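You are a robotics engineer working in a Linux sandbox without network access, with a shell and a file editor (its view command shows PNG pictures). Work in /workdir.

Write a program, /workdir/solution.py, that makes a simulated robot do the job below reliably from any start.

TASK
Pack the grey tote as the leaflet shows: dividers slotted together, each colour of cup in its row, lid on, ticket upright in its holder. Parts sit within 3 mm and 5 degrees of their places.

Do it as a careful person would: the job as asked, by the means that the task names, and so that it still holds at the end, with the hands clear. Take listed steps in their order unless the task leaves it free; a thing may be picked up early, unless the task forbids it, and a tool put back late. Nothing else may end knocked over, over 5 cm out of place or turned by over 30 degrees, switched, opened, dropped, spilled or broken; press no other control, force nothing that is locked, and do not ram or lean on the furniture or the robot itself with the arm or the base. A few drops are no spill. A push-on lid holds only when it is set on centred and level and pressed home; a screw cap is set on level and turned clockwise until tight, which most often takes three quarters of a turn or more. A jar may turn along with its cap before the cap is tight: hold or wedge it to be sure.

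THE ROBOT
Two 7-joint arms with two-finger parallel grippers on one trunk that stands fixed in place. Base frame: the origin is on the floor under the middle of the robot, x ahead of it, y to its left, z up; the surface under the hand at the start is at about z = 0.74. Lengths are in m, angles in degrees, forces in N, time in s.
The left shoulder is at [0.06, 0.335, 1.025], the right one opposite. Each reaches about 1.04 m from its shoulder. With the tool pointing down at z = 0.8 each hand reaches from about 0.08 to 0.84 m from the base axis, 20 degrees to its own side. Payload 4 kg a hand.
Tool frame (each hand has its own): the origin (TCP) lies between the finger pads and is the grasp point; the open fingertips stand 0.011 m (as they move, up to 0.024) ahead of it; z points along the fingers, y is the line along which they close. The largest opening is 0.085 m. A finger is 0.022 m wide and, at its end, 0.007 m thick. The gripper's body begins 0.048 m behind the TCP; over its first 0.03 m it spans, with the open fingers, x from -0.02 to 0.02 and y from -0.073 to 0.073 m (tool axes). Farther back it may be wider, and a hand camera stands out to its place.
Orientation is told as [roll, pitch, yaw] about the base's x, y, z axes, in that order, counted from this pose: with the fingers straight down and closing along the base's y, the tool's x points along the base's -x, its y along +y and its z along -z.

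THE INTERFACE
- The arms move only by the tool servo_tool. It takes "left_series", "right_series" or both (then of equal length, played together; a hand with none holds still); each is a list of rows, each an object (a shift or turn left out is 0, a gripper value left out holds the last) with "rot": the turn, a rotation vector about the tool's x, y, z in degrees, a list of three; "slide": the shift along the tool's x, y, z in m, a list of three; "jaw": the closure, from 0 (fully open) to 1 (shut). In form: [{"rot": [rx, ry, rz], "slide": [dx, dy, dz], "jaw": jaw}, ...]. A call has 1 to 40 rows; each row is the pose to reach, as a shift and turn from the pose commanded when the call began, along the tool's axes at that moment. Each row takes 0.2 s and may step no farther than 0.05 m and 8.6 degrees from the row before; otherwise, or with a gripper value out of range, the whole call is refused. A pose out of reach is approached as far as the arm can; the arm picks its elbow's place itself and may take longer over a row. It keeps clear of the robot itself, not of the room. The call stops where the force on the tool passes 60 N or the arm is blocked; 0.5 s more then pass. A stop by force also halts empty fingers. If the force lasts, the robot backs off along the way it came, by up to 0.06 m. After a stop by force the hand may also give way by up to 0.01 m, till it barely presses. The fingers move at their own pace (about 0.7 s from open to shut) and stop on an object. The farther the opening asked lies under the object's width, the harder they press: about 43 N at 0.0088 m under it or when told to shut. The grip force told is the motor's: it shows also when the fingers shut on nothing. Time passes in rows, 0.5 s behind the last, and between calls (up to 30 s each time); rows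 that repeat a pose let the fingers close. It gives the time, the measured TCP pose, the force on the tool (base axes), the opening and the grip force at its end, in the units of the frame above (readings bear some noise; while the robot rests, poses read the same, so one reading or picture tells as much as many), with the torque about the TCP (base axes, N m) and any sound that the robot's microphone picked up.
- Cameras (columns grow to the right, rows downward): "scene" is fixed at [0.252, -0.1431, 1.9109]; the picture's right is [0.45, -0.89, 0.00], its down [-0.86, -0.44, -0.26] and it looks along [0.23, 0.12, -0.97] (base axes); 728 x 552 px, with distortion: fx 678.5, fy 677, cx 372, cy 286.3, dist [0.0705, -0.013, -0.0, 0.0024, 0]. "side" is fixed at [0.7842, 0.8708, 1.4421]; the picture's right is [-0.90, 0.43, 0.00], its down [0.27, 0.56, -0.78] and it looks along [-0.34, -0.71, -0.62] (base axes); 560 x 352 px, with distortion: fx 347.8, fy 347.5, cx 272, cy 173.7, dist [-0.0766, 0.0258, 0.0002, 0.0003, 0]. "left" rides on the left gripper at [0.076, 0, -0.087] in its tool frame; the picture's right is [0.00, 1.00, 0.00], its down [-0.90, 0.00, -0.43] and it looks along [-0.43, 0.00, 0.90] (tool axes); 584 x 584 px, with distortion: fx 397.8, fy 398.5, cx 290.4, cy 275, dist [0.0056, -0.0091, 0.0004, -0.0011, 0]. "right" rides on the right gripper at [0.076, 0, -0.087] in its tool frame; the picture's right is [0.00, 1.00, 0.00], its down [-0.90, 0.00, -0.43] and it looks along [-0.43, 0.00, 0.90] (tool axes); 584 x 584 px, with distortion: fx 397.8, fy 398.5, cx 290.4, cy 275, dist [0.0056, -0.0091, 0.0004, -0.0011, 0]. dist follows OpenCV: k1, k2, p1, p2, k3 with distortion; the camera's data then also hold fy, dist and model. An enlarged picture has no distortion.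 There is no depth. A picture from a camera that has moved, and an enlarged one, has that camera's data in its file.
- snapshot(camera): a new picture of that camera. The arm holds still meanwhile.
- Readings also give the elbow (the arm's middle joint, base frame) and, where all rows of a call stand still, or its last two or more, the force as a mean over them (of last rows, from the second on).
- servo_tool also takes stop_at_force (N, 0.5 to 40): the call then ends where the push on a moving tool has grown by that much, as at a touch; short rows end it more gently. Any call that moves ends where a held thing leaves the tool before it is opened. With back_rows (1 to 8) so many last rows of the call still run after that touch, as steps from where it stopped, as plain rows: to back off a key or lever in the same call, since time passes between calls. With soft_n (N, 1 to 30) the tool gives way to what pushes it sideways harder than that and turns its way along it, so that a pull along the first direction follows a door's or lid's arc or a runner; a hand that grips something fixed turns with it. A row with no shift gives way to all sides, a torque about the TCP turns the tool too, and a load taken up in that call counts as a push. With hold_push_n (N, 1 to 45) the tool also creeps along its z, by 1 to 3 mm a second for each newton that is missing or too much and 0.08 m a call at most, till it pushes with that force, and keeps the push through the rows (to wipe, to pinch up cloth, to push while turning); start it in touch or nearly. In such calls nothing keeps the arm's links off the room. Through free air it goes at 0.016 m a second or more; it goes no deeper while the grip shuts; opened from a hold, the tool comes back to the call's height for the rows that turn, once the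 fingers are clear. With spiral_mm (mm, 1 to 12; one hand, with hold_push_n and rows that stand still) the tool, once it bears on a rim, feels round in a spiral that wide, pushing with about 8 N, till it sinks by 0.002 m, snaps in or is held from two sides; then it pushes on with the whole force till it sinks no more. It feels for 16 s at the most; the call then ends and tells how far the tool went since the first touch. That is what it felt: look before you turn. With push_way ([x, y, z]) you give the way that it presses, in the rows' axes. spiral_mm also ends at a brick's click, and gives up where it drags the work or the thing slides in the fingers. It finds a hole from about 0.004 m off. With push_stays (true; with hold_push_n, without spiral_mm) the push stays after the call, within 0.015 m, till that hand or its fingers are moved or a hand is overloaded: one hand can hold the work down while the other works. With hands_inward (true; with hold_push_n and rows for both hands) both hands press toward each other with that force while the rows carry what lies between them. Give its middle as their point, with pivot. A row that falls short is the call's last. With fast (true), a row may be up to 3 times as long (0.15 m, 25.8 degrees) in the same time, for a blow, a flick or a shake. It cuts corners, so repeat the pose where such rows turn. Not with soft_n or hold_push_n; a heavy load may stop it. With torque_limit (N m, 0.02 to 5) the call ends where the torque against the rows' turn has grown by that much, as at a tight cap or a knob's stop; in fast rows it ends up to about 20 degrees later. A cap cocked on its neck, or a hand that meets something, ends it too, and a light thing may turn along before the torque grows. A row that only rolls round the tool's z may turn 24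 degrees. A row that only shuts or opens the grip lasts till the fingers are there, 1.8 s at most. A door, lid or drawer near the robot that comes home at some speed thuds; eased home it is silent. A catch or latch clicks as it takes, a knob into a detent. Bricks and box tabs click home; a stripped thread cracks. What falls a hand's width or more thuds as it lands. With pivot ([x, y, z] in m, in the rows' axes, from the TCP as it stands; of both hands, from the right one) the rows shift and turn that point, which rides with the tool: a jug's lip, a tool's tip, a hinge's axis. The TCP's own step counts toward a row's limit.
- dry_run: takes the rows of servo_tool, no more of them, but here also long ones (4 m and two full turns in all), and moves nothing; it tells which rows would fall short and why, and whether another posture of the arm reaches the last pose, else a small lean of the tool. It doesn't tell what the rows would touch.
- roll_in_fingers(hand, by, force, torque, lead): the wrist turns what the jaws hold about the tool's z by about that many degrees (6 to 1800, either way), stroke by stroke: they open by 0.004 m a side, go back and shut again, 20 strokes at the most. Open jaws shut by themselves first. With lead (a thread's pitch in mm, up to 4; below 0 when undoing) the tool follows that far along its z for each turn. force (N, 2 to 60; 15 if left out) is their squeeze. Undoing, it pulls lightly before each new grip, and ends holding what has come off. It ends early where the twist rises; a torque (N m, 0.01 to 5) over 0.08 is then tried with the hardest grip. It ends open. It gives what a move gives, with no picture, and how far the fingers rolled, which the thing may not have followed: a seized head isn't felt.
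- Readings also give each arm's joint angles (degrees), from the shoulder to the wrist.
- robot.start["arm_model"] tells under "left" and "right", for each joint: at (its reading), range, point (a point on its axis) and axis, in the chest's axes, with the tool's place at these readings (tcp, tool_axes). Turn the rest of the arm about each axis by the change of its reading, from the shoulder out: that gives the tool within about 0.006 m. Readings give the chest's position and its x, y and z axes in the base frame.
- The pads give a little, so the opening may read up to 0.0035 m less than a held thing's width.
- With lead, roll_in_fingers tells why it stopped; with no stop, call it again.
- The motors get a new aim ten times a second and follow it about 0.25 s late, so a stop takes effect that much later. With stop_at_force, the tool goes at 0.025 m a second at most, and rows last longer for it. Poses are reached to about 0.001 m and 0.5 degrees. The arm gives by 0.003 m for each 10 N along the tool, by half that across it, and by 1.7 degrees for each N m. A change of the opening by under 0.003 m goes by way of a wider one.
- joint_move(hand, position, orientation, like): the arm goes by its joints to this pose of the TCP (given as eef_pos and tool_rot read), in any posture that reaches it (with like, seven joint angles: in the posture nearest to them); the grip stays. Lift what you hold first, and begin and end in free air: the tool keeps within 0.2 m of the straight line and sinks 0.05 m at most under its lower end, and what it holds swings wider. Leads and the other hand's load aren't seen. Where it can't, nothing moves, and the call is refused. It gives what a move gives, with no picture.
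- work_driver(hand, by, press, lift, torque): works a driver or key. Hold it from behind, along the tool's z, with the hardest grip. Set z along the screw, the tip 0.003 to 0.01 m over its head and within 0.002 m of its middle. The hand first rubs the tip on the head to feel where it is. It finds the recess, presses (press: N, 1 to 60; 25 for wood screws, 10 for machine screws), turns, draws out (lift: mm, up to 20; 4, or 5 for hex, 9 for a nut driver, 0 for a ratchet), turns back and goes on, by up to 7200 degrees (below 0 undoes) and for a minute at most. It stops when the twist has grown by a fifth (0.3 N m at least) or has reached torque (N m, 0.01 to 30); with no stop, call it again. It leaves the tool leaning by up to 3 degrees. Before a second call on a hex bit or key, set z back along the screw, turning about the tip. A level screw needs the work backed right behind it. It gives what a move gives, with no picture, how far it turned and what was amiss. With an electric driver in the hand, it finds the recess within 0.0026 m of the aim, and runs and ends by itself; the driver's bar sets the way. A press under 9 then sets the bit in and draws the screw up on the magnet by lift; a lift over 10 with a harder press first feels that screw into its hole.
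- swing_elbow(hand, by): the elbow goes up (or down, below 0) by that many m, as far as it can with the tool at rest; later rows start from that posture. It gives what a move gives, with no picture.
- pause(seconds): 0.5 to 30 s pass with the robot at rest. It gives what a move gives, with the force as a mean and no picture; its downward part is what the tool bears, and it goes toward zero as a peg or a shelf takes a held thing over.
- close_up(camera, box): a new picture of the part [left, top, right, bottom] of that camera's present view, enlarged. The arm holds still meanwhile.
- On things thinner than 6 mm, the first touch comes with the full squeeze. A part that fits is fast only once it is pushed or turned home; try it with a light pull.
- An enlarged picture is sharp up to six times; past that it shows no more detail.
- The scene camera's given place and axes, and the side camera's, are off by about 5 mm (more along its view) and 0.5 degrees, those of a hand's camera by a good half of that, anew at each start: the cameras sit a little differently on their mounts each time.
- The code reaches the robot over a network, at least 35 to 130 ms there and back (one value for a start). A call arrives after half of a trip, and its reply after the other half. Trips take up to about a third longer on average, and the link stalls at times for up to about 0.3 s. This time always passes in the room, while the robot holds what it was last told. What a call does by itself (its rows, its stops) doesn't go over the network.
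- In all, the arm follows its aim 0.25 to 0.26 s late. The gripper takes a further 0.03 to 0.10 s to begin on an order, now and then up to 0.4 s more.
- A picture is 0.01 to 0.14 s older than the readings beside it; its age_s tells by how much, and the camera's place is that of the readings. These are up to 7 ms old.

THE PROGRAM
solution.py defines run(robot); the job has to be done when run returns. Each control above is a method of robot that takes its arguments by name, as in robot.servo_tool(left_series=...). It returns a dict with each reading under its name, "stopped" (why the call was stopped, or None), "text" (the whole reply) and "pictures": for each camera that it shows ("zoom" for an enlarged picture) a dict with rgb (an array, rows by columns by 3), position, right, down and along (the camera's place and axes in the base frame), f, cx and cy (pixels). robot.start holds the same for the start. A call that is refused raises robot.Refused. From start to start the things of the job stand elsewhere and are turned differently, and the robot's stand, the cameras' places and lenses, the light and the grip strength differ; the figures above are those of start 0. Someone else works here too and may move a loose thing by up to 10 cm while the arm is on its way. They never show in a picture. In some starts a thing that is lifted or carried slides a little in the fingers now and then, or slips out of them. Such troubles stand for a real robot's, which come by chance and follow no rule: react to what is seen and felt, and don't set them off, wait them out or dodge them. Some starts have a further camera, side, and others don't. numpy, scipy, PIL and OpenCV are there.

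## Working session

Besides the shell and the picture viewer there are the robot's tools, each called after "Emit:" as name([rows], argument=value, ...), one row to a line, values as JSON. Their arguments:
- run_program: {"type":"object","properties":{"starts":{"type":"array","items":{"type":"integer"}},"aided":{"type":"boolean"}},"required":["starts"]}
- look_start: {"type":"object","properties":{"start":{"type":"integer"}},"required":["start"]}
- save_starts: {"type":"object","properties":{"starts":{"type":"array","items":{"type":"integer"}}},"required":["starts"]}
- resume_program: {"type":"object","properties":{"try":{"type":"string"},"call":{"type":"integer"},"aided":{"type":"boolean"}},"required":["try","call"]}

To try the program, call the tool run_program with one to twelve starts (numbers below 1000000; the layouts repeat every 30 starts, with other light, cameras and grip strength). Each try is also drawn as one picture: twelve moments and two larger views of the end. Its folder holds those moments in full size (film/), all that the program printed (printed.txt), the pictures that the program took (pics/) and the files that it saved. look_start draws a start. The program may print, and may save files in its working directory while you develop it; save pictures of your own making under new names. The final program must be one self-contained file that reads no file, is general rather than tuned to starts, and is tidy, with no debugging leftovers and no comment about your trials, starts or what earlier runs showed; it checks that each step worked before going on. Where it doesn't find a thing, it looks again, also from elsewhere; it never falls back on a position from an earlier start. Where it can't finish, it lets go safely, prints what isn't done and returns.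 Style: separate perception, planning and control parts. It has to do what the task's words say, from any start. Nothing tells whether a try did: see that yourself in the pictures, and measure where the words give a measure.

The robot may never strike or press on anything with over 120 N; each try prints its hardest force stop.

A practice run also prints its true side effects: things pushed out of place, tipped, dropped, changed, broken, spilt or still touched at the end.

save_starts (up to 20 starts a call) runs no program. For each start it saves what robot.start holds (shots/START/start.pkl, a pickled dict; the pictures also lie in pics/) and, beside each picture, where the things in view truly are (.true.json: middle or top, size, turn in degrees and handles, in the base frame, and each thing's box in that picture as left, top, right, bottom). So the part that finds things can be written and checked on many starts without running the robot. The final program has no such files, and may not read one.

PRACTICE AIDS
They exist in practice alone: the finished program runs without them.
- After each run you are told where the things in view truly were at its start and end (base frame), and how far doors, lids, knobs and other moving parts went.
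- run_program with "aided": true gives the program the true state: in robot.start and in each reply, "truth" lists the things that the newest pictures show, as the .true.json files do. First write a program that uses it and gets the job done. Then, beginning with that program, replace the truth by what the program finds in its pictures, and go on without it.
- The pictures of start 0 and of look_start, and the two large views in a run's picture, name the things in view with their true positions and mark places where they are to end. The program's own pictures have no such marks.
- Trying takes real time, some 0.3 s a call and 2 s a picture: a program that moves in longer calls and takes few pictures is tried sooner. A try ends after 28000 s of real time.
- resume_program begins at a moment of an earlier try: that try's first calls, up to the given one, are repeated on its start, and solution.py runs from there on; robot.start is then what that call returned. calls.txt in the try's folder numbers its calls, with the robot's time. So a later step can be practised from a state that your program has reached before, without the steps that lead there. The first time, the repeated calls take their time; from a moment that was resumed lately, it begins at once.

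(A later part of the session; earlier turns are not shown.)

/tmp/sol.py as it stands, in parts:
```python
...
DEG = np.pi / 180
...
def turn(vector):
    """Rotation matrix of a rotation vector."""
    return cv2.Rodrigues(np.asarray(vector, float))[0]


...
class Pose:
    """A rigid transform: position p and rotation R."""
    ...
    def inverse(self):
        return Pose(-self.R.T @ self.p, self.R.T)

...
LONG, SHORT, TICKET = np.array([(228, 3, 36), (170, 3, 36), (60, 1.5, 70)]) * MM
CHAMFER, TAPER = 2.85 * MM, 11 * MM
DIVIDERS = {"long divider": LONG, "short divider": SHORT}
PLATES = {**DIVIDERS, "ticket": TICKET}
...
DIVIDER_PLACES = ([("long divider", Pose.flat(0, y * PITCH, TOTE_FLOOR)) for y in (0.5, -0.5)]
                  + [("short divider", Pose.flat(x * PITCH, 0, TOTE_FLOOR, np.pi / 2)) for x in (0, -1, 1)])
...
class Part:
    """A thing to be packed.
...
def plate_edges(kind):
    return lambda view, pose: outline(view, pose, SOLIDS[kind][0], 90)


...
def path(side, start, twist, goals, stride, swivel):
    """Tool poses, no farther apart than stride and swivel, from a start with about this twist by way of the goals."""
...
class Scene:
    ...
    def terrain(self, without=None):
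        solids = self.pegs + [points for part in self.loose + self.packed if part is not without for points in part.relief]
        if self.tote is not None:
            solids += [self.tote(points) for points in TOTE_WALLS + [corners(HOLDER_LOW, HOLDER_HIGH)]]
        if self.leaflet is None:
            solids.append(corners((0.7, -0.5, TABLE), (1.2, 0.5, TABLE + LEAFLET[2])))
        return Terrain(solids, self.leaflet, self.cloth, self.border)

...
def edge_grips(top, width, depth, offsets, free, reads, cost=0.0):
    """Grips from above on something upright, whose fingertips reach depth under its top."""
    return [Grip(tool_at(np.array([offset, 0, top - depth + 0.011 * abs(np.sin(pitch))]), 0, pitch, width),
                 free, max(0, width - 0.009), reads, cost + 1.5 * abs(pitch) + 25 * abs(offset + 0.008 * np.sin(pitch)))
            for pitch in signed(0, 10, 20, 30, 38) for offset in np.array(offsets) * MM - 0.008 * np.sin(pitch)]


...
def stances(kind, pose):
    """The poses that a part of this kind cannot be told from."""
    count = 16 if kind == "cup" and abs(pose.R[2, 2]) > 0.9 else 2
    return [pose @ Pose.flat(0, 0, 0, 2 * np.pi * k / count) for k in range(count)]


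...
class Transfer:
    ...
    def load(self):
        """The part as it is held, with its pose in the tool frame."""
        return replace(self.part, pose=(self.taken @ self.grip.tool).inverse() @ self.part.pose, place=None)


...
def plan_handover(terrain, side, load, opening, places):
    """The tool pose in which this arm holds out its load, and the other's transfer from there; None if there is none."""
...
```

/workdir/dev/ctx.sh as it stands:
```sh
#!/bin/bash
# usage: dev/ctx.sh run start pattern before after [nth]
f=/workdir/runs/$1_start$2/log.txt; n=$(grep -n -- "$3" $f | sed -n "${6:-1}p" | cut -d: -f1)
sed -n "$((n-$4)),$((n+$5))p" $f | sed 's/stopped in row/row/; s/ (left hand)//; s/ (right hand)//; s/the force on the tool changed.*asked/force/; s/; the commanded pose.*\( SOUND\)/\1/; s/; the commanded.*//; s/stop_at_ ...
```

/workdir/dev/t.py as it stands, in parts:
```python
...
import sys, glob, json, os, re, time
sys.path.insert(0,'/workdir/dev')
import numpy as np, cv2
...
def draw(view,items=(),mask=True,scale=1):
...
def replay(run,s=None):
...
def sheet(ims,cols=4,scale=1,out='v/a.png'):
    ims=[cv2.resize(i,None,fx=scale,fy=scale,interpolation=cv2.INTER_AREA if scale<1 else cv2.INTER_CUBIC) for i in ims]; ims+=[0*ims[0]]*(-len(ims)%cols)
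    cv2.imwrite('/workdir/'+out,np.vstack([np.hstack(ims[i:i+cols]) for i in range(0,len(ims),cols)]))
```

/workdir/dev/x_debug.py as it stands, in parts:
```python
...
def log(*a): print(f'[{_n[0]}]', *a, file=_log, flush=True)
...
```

```bash
cd /workdir; cat > dev/ev.sh <<'E'
#!/bin/bash
# usage: dev/ev.sh run start [fromcall] -> events
grep -E "STEP|INJECT|SEEK|RAKE|HANDOVER|REGROUP|TAKE|SOUND|END|LOWER left ([4-9]|[1-9][0-9])|GRIP|HELDPLATE${X}" /workdir/runs/$1_start$2/log.txt | awk -v f=${3:-0} '{n=substr($1,2)+0; if(n>=f) print}' | sed 's/\].*SOUND/] SOUND/; s/ divider//g; s/ t=[0-9]* cpu.*//; s/ free / f/; s/ pitch / p/; s/ on their way.*//' | cut -c1-105 | head -${N:-50}
E
chmod +x dev/ev.sh; for s in 122 123; do echo "== $s"; dev/ev.sh 024 $s 60; done
```

```text
== 122
[66] GRIP 2.8
[67] INJECT tilted
[69] REGROUP injected
[77] SEEK long [569.3 362.2 795.3] yaw -89.9 tilt 154.9
[77] TAKE long [520.3 367.4 747.5] yaw -89.8 tilt 0.1 left cost 1.82 f0.012 p-0
[90] GRIP 2.7
[105] STEP a long
[105] TAKE long [569.3 362.2 795.3] yaw -89.9 tilt 154.9 right cost 4.56 f0.043 p10
[124] GRIP 2.9
[124] REGROUP the fingers missed the long
[126] TAKE long [572.4 362.9 790.9] yaw -89.8 tilt 148.7 right cost 6.40 f0.043 p10
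[143] SEEK long [585.2 361.4 753.9] yaw 90.0 tilt 54.5
[143] REGROUP the long is no longer where it was
[143] TAKE long [585.2 361.4 753.9] yaw 90.0 tilt 54.5 left cost 4.40 f0.043 p-0
[154] LOWER left 4.8
[154] REGROUP the fingers met something
[155] TAKE long [585.9 366.6 752.7] yaw 89.9 tilt 57.2 left cost 7.06 f0.043 p-10
[168] REGROUP the fingers met something
[169] RAKE left [571.  362.3 771.3] yaw 179.9 tilt 0.0 [15. -0.  0.]
[181] SEEK long [590.7 365.2 749.6] yaw -90.1 tilt 93.9
[199] REGROUP no arm can bring a long to its place
[199] RAKE left [572.7 365.2 749.9] yaw 179.9 tilt 0.0 [ -0. -45.   0.]
[203] LOWER left 8.5
[211] SEEK long [592.2 330.6 751.6] yaw -90.1 tilt 95.8
[211] TAKE long [592.2 330.6 751.6] yaw -90.1 tilt 95.8 left cost 3.72 f0.047 p-10
[229] GRIP 0.3
[229] REGROUP the fingers missed the long
[231] TAKE long [592.3 330.3 754. ] yaw -90.0 tilt 97.1 left cost 4.31 f0.047 p-0
[243] SEEK long [603.3 333.6 745.3] yaw 95.3 tilt 80.0
[243] REGROUP the long is no longer where it was
[243] RAKE left [582.5 366.  751. ] yaw 95.3 tilt 0.0 [-28.8 -34.6   0. ]
[247] LOWER left 7.6
[255] SEEK long [590.7 314.6 752.3] yaw -89.7 tilt 94.2
[255] TAKE long [590.7 314.6 752.3] yaw -89.7 tilt 94.2 right cost 6.29 f0.047 p20
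[270] GRIP 0.0
[270] REGROUP the fingers missed the long
[274] END
== 123
[65] GRIP 2.5
[66] INJECT aside
[68] REGROUP injected
[76] SEEK long [618.9 314.5 747.5] yaw 86.5 tilt 0.1
[76] RAKE left [618.9 314.5 783.5] yaw -93.5 tilt 0.0 [44.9 -2.7  0. ]
[80] LOWER left 8.0
[88] SEEK long [611.5 314.5 747.8] yaw 86.6 tilt 32.8
[88] TAKE long [601.8 312.9 747.4] yaw 86.5 tilt 0.0 left cost 2.57 f0.0095 p-0
[95] GRIP 2.9
[107] STEP a long
[107] RAKE left [621.2 313.9 777.4] yaw 176.6 tilt 0.0 [29.9 -1.8  0. ]
[112] LOWER left 9.4
[120] SEEK long [615.  313.1 747.9] yaw 86.6 tilt 32.5
[120] TAKE long [615.  313.1 747.9] yaw 86.6 tilt 32.5 left cost 5.73 f0.043 p-20
[131] LOWER left 11.0
[131] REGROUP the fingers met something
[132] RAKE left [624.9 313.2 779.2] yaw 86.6 tilt 0.0 [ 29.9 -33.7   0. ]
[145] SEEK long [644.1 282.2 748. ] yaw 89.7 tilt 32.4
[145] TAKE long [644.1 282.2 748. ] yaw 89.7 tilt 32.4 right cost 3.52 f0.043 p10
[163] LOWER left 20.3
[163] REGROUP the fingers met something
[164] TAKE long [644.2 282.7 748.5] yaw 89.7 tilt 32.3 left cost 5.61 f0.043 p-20
[183] LOWER left 17.7
[183] REGROUP the fingers met something
[184] TAKE long [640.1 281.5 748.3] yaw 89.9 tilt 32.3 right cost 7.45 f0.043 p-0
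[201] SEEK long [631.6 282.6 748.6] yaw 89.5 tilt 32.3
[201] REGROUP the long is no longer where it was
[201] RAKE left [641.2 282.6 778.5] yaw 89.5 tilt 0.0 [10.7 10.5  0. ]
[212] SEEK long [639.5 289.7 748.3] yaw 88.9 tilt 32.3
[212] RAKE left [649.1 289.5 778.2] yaw 88.9 tilt 0.0 [ 0.3 15.   0. ]
[225] SEEK long [639.4 290.9 747.3] yaw 88.9 tilt 32.5
[225] RAKE left [649.  290.7 777.1] yaw 88.9 tilt 0.0 [ -0.3 -15.    0. ]
[229] LOWER left 4.3
[237] SEEK long [640.2 288.1 748.1] yaw 89.0 tilt 32.3
[237] RAKE left [649.9 287.9 778.1] yaw 89.0 tilt 0.0 [-10.8 -10.4   0. ]
[249] SEEK long [640.1 288.2 748.1] yaw 89.0 tilt 32.5
[249] RAKE left [649.8 288.1 777.9] yaw 89.0 tilt 0.0 [-10.4  10.8   0. ]
[260] SEEK long [640.3 287.7 748.8] yaw 89.0 tilt 32.4
[279] REGROUP no arm can bring a long to its place
[279] RAKE left [650.  287.5 778.6] yaw 89.0 tilt 0.0 [ 10.4 -10.8   0. ]
[293] SEEK long [647.9 282.2 748.3] yaw 89.5 tilt 32.3
[293] RAKE left [657.5 282.1 778.2] yaw 89.5 tilt 0.0 [-15.    0.1   0. ]
[305] SEEK long [647.8 282.3 748. ] yaw 89.5 tilt 32.4
[305] RAKE left [657.5 282.2 777.9] yaw 89.5 tilt 0.0 [ 0.1 15.   0. ]
[317] SEEK long [648.1 283.7 749.3] yaw 89.4 tilt 32.3
[317] RAKE left [657.7 283.6 779.2] yaw 89.4 tilt 0.0 [ -0.2 -15.    0. ]
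[333] SEEK long [648.7 281.8 749.1] yaw 89.5 tilt 32.2
[333] RAKE left [658.3 281.7 779.1] yaw 89.5 tilt 0.0 [15.  -0.1  0. ]
[346] SEEK long [659.3 281.4 748.2] yaw 89.6 tilt 32.4
[365] REGROUP no arm can bring a long to its place
```

```bash
cd /workdir; echo == 147; N=42 dev/ev.sh 024 147 100 | grep -v "GRIP [23]\.\|HELDPL"; echo == 140; N=14 dev/ev.sh 024 140 275; echo == 126; N=12 dev/ev.sh 024 126 360; echo == 125; N=30 dev/ev.sh 024 125 64
```

```text
== 147
[109] INJECT aside
[111] REGROUP injected
[118] SEEK long [490.9 367.8 748.4] yaw 88.9 tilt 0.2
[118] TAKE long [490.9 367.8 748.4] yaw 88.9 tilt 0.2 left cost 0.90 f0.012 p-0
[137] LOWER left 20.5
[137] REGROUP the long does not go in
[150] TAKE long [492.1 366.5 748.4] yaw 89.3 tilt 0.6 left cost 3.66 f0.012 p-10
[182] STEP a short
[182] TAKE short [402.4 393.  747.6] yaw 88.6 tilt 0.0 left cost 1.64 f0.012 p-0
[192] INJECT aside
[194] REGROUP injected
[204] SEEK short [383.2 401.2 751.6] yaw -90.6 tilt 108.0
[204] TAKE short [454.4 354.3 747.8] yaw 88.6 tilt 0.0 left cost 1.95 f0.012 p-0
[224] STEP a short
[224] TAKE short [428.8 392.4 747.6] yaw 88.6 tilt 0.0 left cost 1.50 f0.012 p-10
[235] INJECT tilted
[237] REGROUP injected
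[246] SEEK short [446.8 380.8 763.6] yaw 96.4 tilt 92.4
[246] RAKE left [366.1 401.4 750.1] yaw 179.4 tilt 0.0 [ 0.2 15.   0. ]
[249] LOWER left 9.3
[259] SEEK short [383.7 406.3 748.2] yaw -91.3 tilt 101.7
[259] TAKE short [446.8 380.8 763.6] yaw 96.4 tilt 92.4 left cost 1.60 f0.047 p-0
[271] GRIP 36.2
[272] HANDOVER
[309] STEP a short
[309] TAKE short [383.7 406.3 748.2] yaw -91.3 tilt 101.7 left cost 3.42 f0.047 p-0
[327] GRIP 0.2
[327] REGROUP the fingers missed the short
[328] SOUND heard: thud
[329] TAKE short [382.7 407.  752.6] yaw -91.4 tilt 108.7 left cost 6.20 f0.047 p-0
[377] SEEK short False
[394] REGROUP the short is no longer where it was
[433] SEEK short [493.7   5.8 809.1] yaw -91.1 tilt 148.4
[433] TAKE short [493.7   5.8 809.1] yaw -91.1 tilt 148.4 right cost 3.55 f0.043 p10
== 140
[288] LOWER left 5.4
[288] REGROUP the fingers met something
[289] TAKE short [368.3 465.7 741.4] yaw 87.7 tilt 89.2 left cost 5.13 f0.047 p-0
[303] LOWER left 6.4
[303] REGROUP the fingers met something
[304] TAKE short [368.2 465.5 741.4] yaw 87.7 tilt 89.2 left cost 7.59 f0.047 p-20
[319] LOWER left 6.3
[319] REGROUP the fingers met something
[320] TAKE short [368.4 465.9 741.1] yaw 87.7 tilt 88.8 left cost 10.01 f0.047 p-10
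[335] LOWER left 7.2
[335] REGROUP the fingers met something
[336] TAKE short [368.3 465.7 741.3] yaw 87.7 tilt 89.6 left cost 12.41 f0.047 p-0
[353] LOWER left 7.9
[353] REGROUP the fingers met something
== 126
[377] STEP the ticket
[377] TAKE ticket [486.5 156.8 748.1] yaw 86.9 tilt 0.0 right cost 1.97 f0.014 p30
[394] GRIP 1.7
[395] INJECT way
[397] REGROUP injected
[418] SEEK ticket [529.6 -41.3 743.5] yaw 164.6 tilt 92.3
[436] REGROUP no arm can bring a ticket to its place
[457] REGROUP no arm can bring a ticket to its place
[476] REGROUP no arm can bring a ticket to its place
[494] REGROUP no arm can bring a ticket to its place
[515] REGROUP no arm can bring a ticket to its place
[534] REGROUP no arm can bring a ticket to its place
== 125
[65] REGROUP injected
[73] SEEK long [584.3 343.7 783.3] yaw -90.0 tilt 179.8
[73] TAKE long [611.1 352.9 747.1] yaw -90.0 tilt 0.0 left cost 1.07 f0.012 p-0
[88] GRIP 3.0
[101] STEP a long
[101] RAKE left [584.4 343.7 783.4] yaw -90.0 tilt 0.0 [15. -0.  0.]
[104] LOWER left 8.1
[112] SEEK long [583.6 343.  783.1] yaw -90.0 tilt 179.8
[112] RAKE left [583.7 343.  783.1] yaw 180.0 tilt 0.0 [-15.   0.   0.]
[121] LOWER left 8.9
[129] SEEK long [577.  342.7 782.5] yaw -90.0 tilt 174.7
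[129] RAKE left [578.7 342.6 782.6] yaw -90.0 tilt 0.0 [45. -0.  0.]
[135] LOWER left 8.7
[143] SEEK long [559.2 342.8 754.7] yaw 90.0 tilt 33.9
[143] TAKE long [559.2 342.8 754.7] yaw 90.0 tilt 33.9 left cost 6.40 f0.0095 p-30
[155] GRIP 4.8
[155] REGROUP the fingers missed the long
[157] RAKE left [569.1 343.3 782.1] yaw 179.9 tilt 0.0 [31.9 31.8  0. ]
[161] LOWER left 12.0
[169] SEEK long [575.2 342.5 782.5] yaw -89.9 tilt 179.9
[169] RAKE left [575.2 342.5 782.5] yaw -89.9 tilt 0.0 [45.   0.1  0. ]
[175] LOWER left 9.0
[197] SEEK long [564.4 333.4 824.6] yaw -89.3 tilt 165.8
[197] RAKE left [568.8 334.1 825. ] yaw 90.7 tilt 0.0 [-15.   -0.2   0. ]
[211] SEEK long [575.7 343.  783. ] yaw -89.9 tilt 164.1
[211] RAKE left [570.7 343.  783.4] yaw -179.9 tilt 0.0 [30.  0.  0.]
[216] LOWER left 10.2
[224] SEEK long [578.  342.3 782.7] yaw -89.9 tilt 175.5
[224] RAKE left [576.6 342.3 782.9] yaw -89.9 tilt 0.0 [45.  0.  0.]
[231] LOWER left 8.5
```

```bash
cd /workdir; cat > /tmp/a.py <<'E'
import sys; sys.path.insert(0,'/workdir/dev')
from t import *
R=replay('024',122); sc=R[20].scene; terrain=sc.terrain()
FLIP=Pose(Z*LONG[2],turn(Y*np.pi))
for kind,place,offs in (('long divider',DIVIDER_PLACES[0][1],(0,40,75,100)),('short divider',DIVIDER_PLACES[2][1],(0,40,72))):
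  for flip in (0,1):
    for off in offs:
      res=''
      for g in edge_grips(LONG[2],LONG[1],0.02,(off,),0.012,(0,1)):
        tool=FLIP@g.tool if flip else g.tool
        p=plan_handover(terrain,'left',Part(kind,tool.inverse()),0.003,stances(kind,sc.tote@place))
        res+=f"{np.arctan2(-g.tool.R[0,2],-g.tool.R[2,2])/DEG:.0f}:{p[1].cost:.1f} " if p else ''
      print(kind,flip,off,res)
E
python3 /tmp/a.py
```

```text
long divider 0 0 
long divider 0 40 20:3.5 30:2.2 38:2.0 
long divider 0 75 10:2.9 20:2.2 30:1.7 38:1.4 
long divider 0 100 -0:3.3 10:2.3 20:1.7 30:1.4 38:1.2 
long divider 1 0 -38:4.1 38:4.1 
long divider 1 40 -10:4.0 10:3.6 20:2.9 -20:3.3 -30:2.7 30:2.4 -38:2.6 38:2.2 
long divider 1 75 -10:4.4 20:2.4 -20:3.4 -30:2.7 -38:2.1 
long divider 1 100 10:4.2 -20:3.4 -30:2.7 -38:2.1 
short divider 0 0 
short divider 0 40 30:1.9 38:2.0 
short divider 0 72 20:1.8 30:1.2 38:1.2 
short divider 1 0 
short divider 1 40 -10:3.8 10:3.5 20:2.6 -20:3.0 -30:2.6 30:2.2 -38:2.5 38:2.1 
short divider 1 72 20:2.1 -20:3.2 -30:2.4 30:1.7 -38:2.0 38:1.4 
```

```bash
cd /workdir; W=120 dev/ctx.sh 024 122 "GRIP 0.3" 17 0 | grep -v look; W=120 dev/ctx.sh 024 122 "GRIP 0.0" 12 0 | grep -v look; grep -n "look" runs/024_start122/log.txt | tail -16 | cut -c1-70 | awk 'NR%3==1'; cat > /tmp/a.py <<'E'
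import sys; sys.path.insert(0,'/workdir/dev')
from t import *
R=replay('024',122); d=pickle.load(open('/workdir/runs/024_start122/data.pkl','rb'))
k=[i for i,e in enumerate(d) if e['tag'].endswith('take') and e['call']>211]; ims=[]
for i in k:
    for j in (i-3,i-1,i):
        v=R[j]; p=[q for q in R[i].scene.loose if q.kind=='long divider'][0]; ims.append(draw(v,[(p.pose,plate_edges(p.kind))],False)[:420])
sheet(ims,3,0.85)
E
python3 /tmp/a.py
```

```text
[216] s l 7  [605.5 328.6 950.7] w0.0 el10 F [ 0.1 -0.3 -0.1]  
[217] MEASURE long divider [592.3 330.3 754. ] yaw -90.1 tilt 97.1 shift [ 0.1 -0.3  2.4]
[218] s l 16  [571.5 226.6 856. ] w46.3 el18 F [-0.1  0.8  0.3]  
[219] MEASURE long divider [592.3 330.3 754. ] yaw -90.0 tilt 97.1 shift [-0. -0. -0.]
[220] s l 7  [568.6 230.2 781.4] w46.3 el16 F [0.1 0.7 0. ]  
[221] s l 1  [570.  230.4 781.7] w46.3 el17 F [-0.3 -0.4 -0.1]  
[222] s l 1  [570.  229.3 782.8] w46.3 el17 F [-0.5  1.1  0.1]  
[223] s l 1  [571.2 228.  782.7] w46.3 el16 F [-0.8  0.7  0.5]  
[224] s l 1  [571.1 228.1 782.4] w46.3 el16 F [ 0.4  0.1 -0.3]  
[225] s l 1  [571.3 226.9 782.5] w46.3 el16 F [-0.1  0.2 -0.9]  
[226] s l 1  [571.3 226.8 782.4] w46.3 el16 F [-0.4  0.1 -0.9]  
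[227] s l 1 {'saf': 6} [571.6 227.8 775.3] w46.3 el16 F [ 0.1  0.5 -0.4]  
[227] LOWER left -0.3
[228] s l 3 {'saf': 3} [571.6 227.7 774.1] w46.3 el16 F [0.4 0.2 0.5] STOP row 3: the force on the tool changed by as mu
[229] s l 1  [572.1 228.  775.5] w0.3 el16 F [ 0.4 -1.   3.2]  
[229] GRIP 0.3
[262] s r 7  [545.2 242.6 942.1] w85.4 el2 F [-0.6  1.7  0.1]  
[263] MEASURE long divider [591.9 315.3 747.8] yaw -89.8 tilt 86.2 shift [ 1.2  0.7 -4.5]
[264] s r 14  [577.2 236.2 855.7] w47.0 el18 F [-0.6  0.6  0.7]  
[265] MEASURE long divider [591.9 315.4 747.8] yaw -89.9 tilt 86.2 shift [-0.  0.  0.]
[266] s r 7  [576.1 234.4 780.5] w47.0 el17 F [0.5 0.  0.6]  
[267] s r 1  [577.  235.4 780.4] w47.0 el20 F [-0.2 -0.6 -0.5]  
[268] s r 1 {'saf': 6} [575.5 235.5 773.9] w47.0 el17 F [ 0.  -0.1  1. ]  
[268] LOWER left 0.4
[269] s r 4 {'saf': 3} [575.9 235.7 773.9] w47.0 el18 F [-0.5  0.   0.8] STOP row 3: the force on the tool changed by as
[270] s r 1  [576.7 235.4 776.8] w0.0 el19 F [ 1.8 -0.4  4.3]  
[270] GRIP 0.0
311:[215]    look 63 l _take2/take/close_views/views_across
336:[233]    look 66 l _take2/take/close_views/views_across
342:[239]    look 69 l measure/search/seek_plate/views_across
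359:[251]    look 72 l rake/search/seek_plate/views_across
369:[259]    look 75 r _take2/take/close_views/views_across
376:[265]    look 78 r pack/fill/_take2/take
```

View /workdir/v/a.png

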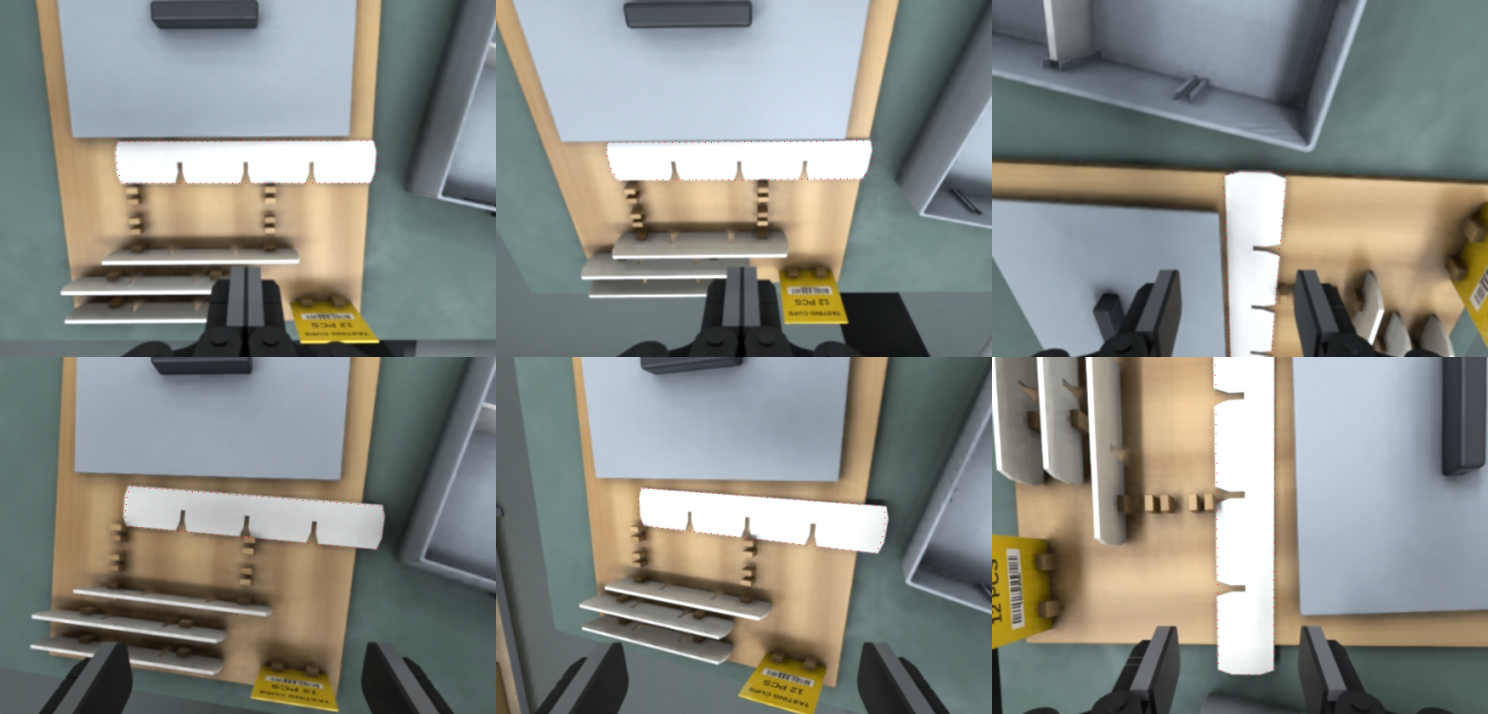

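```bash
cd /workdir; wc -l src/*; cat src/a_head.py
```

```text
   241 src/a_head.py
   317 src/b_view.py
   546 src/c_find.py
   572 src/e_plan.py
   227 src/g_control.py
   541 src/j_job.py
  2444 total
"""Packs the grey tote: dividers, cups by colour, lid and ticket.

After the shared geometry and the sizes of the parts, the file has four
parts: perception (pictures to poses), planning (reach, clearance, grips and
viewpoints), control (the arms) and the job itself. Lengths are in metres and
angles in radians unless a name says otherwise.
"""
import copy
import functools
import itertools
from dataclasses import dataclass, field, replace

import cv2
import numpy as np
from scipy import fft
from scipy.spatial import KDTree
from scipy.spatial.transform import Rotation

# ================================================================= geometry

X, Y, Z = np.eye(3)
MM = 0.001
DEG = np.pi / 180


def norm(v):
    return np.linalg.norm(v, axis=-1)


def unit(v):
    return v / np.maximum(norm(v), 1e-12)[..., None]


def turn(vector):
    """Rotation matrix of a rotation vector."""
    return cv2.Rodrigues(np.asarray(vector, float))[0]


def turn_vector(matrix):
    return Rotation.from_matrix(matrix).as_rotvec()


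def angle_between(a, b):
    return np.arctan2(norm(np.cross(a, b)), np.dot(a, b))


def swing(a, b):
    """Rotation vector of the shortest turn that takes direction a to b."""
    return unit(np.cross(a, b)) * angle_between(a, b)


def wrap(angle, period=2 * np.pi):
    return (angle + period / 2) % period - period / 2


def signed(*angles):
    return sorted({sign * angle * DEG for angle in angles for sign in (-1, 1)}, key=abs)


def heading(v):
    return np.arctan2(v[1], v[0])


def level(angle):
    """Level unit vector with this heading."""
    return np.array([np.cos(angle), np.sin(angle), 0.0])


def corners(low, high):
    return np.array(list(itertools.product(*zip(low, high))), float)


def circle(radius, height, count=32):
    angles = np.arange(count) * 2 * np.pi / count
    return np.stack([radius * np.cos(angles), radius * np.sin(angles), np.full(count, height)], 1)


class Pose:
    """A rigid transform: position p and rotation R."""

    def __init__(self, p=(0, 0, 0), R=None):
        self.p = np.array(p, float)
        self.R = np.eye(3) if R is None else np.array(R, float)

    @staticmethod
    def flat(x, y, z, yaw=0.0):
        return Pose((x, y, z), turn(Z * yaw))

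    @staticmethod
    def of(step):
        """The pose made of a shift (three values) and a rotation vector."""
        return Pose(step[:3], turn(step[3:]))

    def __matmul__(self, other):
        return Pose(self.p + self.R @ other.p, self.R @ other.R)

    def __call__(self, points):
        return np.asarray(points) @ self.R.T + self.p

    def local(self, points):
        return (np.asarray(points) - self.p) @ self.R

    def inverse(self):
        return Pose(-self.R.T @ self.p, self.R.T)

    def shifted(self, by):
        return Pose(self.p + by, self.R)

    def step_to(self, other):
        """Shift and rotation vector, in this pose's axes, that lead to the other."""
        return np.concatenate([self.local(other.p), turn_vector(self.R.T @ other.R)])

    @property
    def yaw(self):
        return heading(self.R[:, 0])

    @property
    def tilt(self):
        return angle_between(self.R[:, 2], Z)


HALF_TURN = Pose.flat(0, 0, 0, np.pi)

# ============================================================ the work's sizes
# Each part's frame has its origin under the middle of the part, z up and x
# along its length. The tote's ticket holder is on its -y wall.

TABLE = 0.74
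BOARD = 8 * MM
TOTE = np.array([235, 177, 58]) * MM
TOTE_WALL, TOTE_FLOOR, PITCH = 3 * MM, 4 * MM, 58 * MM
HOLDER_LOW, HOLDER_HIGH = np.array([-34, -95.5, 9]) * MM, np.array([34, -88.5, 35]) * MM
LONG, SHORT, TICKET = np.array([(228, 3, 36), (170, 3, 36), (60, 1.5, 70)]) * MM
CHAMFER, TAPER = 2.85 * MM, 11 * MM
DIVIDERS = {"long divider": LONG, "short divider": SHORT}
PLATES = {**DIVIDERS, "ticket": TICKET}
LID, LID_PLUG = np.array([235, 177, 9]) * MM, 6 * MM
HANDLE = np.array([80, 14, 18]) * MM
CUP_HEIGHT, CUP_RADIUS, CUP_BORE = 46 * MM, 23 * MM, 20.5 * MM
CUP_PROFILE = np.array([(0, 14.5), (2, 14.5), (8, 20), (22, 22.4), (35, 22.9), (46, 23)]) * MM
LEAFLET = np.array([155, 410, 260]) * MM

# Where the parts belong, in the tote's frame.
DIVIDER_PLACES = ([("long divider", Pose.flat(0, y * PITCH, TOTE_FLOOR)) for y in (0.5, -0.5)]
                  + [("short divider", Pose.flat(x * PITCH, 0, TOTE_FLOOR, np.pi / 2)) for x in (0, -1, 1)])
CUP_PLACES = [(colour, Pose.flat(x * PITCH, y * PITCH, TOTE_FLOOR))
              for colour, y in (("blue", 1), ("green", 0), ("white", -1))
              for x in (-1.5, -0.5, 0.5, 1.5)]
COUNTS = {"long divider": 2, "short divider": 3, "ticket": 1}
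LID_PLACE = Pose.flat(0, 0, TOTE[2] - LID_PLUG)
TICKET_PLACE = Pose((0, -90.4 * MM, 10.5 * MM))


def block(size, base=0.0):
    """Low and high corner of a box that stands centred at this height."""
    return size * (-0.5, -0.5, 0) + Z * base, size * (0.5, 0.5, 1) + Z * base


def tapered(size):
    """Corners of a divider, whose ends draw in towards its top and bottom."""
    low, high = block(size)
    return np.concatenate([corners(low + inset, high - inset) for inset in (X * CHAMFER, Z * TAPER)])


CUP_POINTS = np.concatenate([circle(radius, height) for height, radius in CUP_PROFILE])
SOLIDS = {"long divider": [tapered(LONG)], "short divider": [tapered(SHORT)],
          "lid": [corners(*block(LID)), corners(*block(HANDLE, LID[2]))],
          "ticket": [corners(*block(TICKET))], "cup": [CUP_POINTS]}
# The pegs between which the plates stand on their board.
PEGS = {kind: [corners((side * near, -8, 0), (side * far, 8, 16)) * MM for side in (-1, 1)]
        for kind, near, far in (("long divider", 57, 68), ("short divider", 42, 68), ("ticket", 12, 22))}


@dataclass(eq=False)
class Part:
    """A thing to be packed.

    place is where it belongs in the tote, once it has been put there; stray
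    marks a divider or ticket that has come down somewhere out of its stand.
    """
    kind: str
    pose: Pose
    colour: str = ""
    place: Pose = None
    stray: bool = False

    @property
    def name(self):
        return f"{self.colour} {self.kind}".strip()

    @property
    def solids(self):
        return [self.pose(points) for points in SOLIDS[self.kind]]

    @property
    def relief(self):
        """Solids for a height map; a stray plate is cut up so that its slope shows."""
        if not self.stray:
            return self.solids
        low, piece = block(PLATES[self.kind])[0], PLATES[self.kind] / (4, 1, 6)
        return [self.pose(corners(low, low + piece) + piece * cell) for cell in np.ndindex(4, 1, 6)]

    @property
    def middle(self):
        return self.pose(Z * SOLIDS[self.kind][0][:, 2].max() / 2)

    @property
    def upright(self):
        return self.pose.tilt < 40 * DEG


# ============================================================ the hand's sizes

DOWN = np.diag([-1.0, 1.0, -1.0])
CAMERA = Pose((0.076, 0, -0.087), np.array([[0, 1, 0], [-0.9028, 0, -0.43], [-0.43, 0, 0.9028]]).T)


def fingertip(opening):
    """How far the fingertips stand ahead of the TCP at this opening."""
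    return np.sqrt(0.0571 ** 2 - (opening / 2 - 0.0049) ** 2) - 0.0325


def hand_parts(opening):
    """The hand as convex pieces, each given by its corners in the tool frame."""
    face, tip = opening / 2 / MM, fingertip(opening) / MM
    shut = 1 - opening / 0.085
    knee = (62 - 7 * shut ** 2, -87 + 23 * shut)
    outlines = [
        (11, [(face, tip), (face + 7, tip), (face + 7, tip - 37.5), (face, tip - 37.5)]),
        (7, [(face + 7, tip - 6), (face + 13.5, tip - 8), (face + 13.5, tip - 40), (face + 7, tip - 40)]),
        (14, [(face + 1, tip - 39), (face + 14, tip - 39), (face + 31, tip - 46), (face + 32, tip - 55),
              (face + 1, tip - 52)]),
        (19.5, [(face + 1, tip - 43), (face + 14, tip - 43), (22, -78), (6, -78)]),
        (14, [(face + 19, tip - 53), (face + 32, tip - 49), (knee[0] + 9, knee[1]), (knee[0], knee[1] - 8),
              (30, -85), (22, -72)])]
    parts = [np.array([(x, side * y, z) for x in (-half, half) for y, z in outline])
             for half, outline in outlines for side in (-1, 1)]
    parts += [corners((-30, -38, -100), (30, 38, -64)), corners((-45, -45, -135), (45, 45, -100)),
              corners((58, -20, -120), (101, 20, -81)), corners((-56, -25, -126), (-28, 25, -82)),
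              corners((-47, -47, -200), (83, 47, -135))]
    return [part * MM for part in parts]
```

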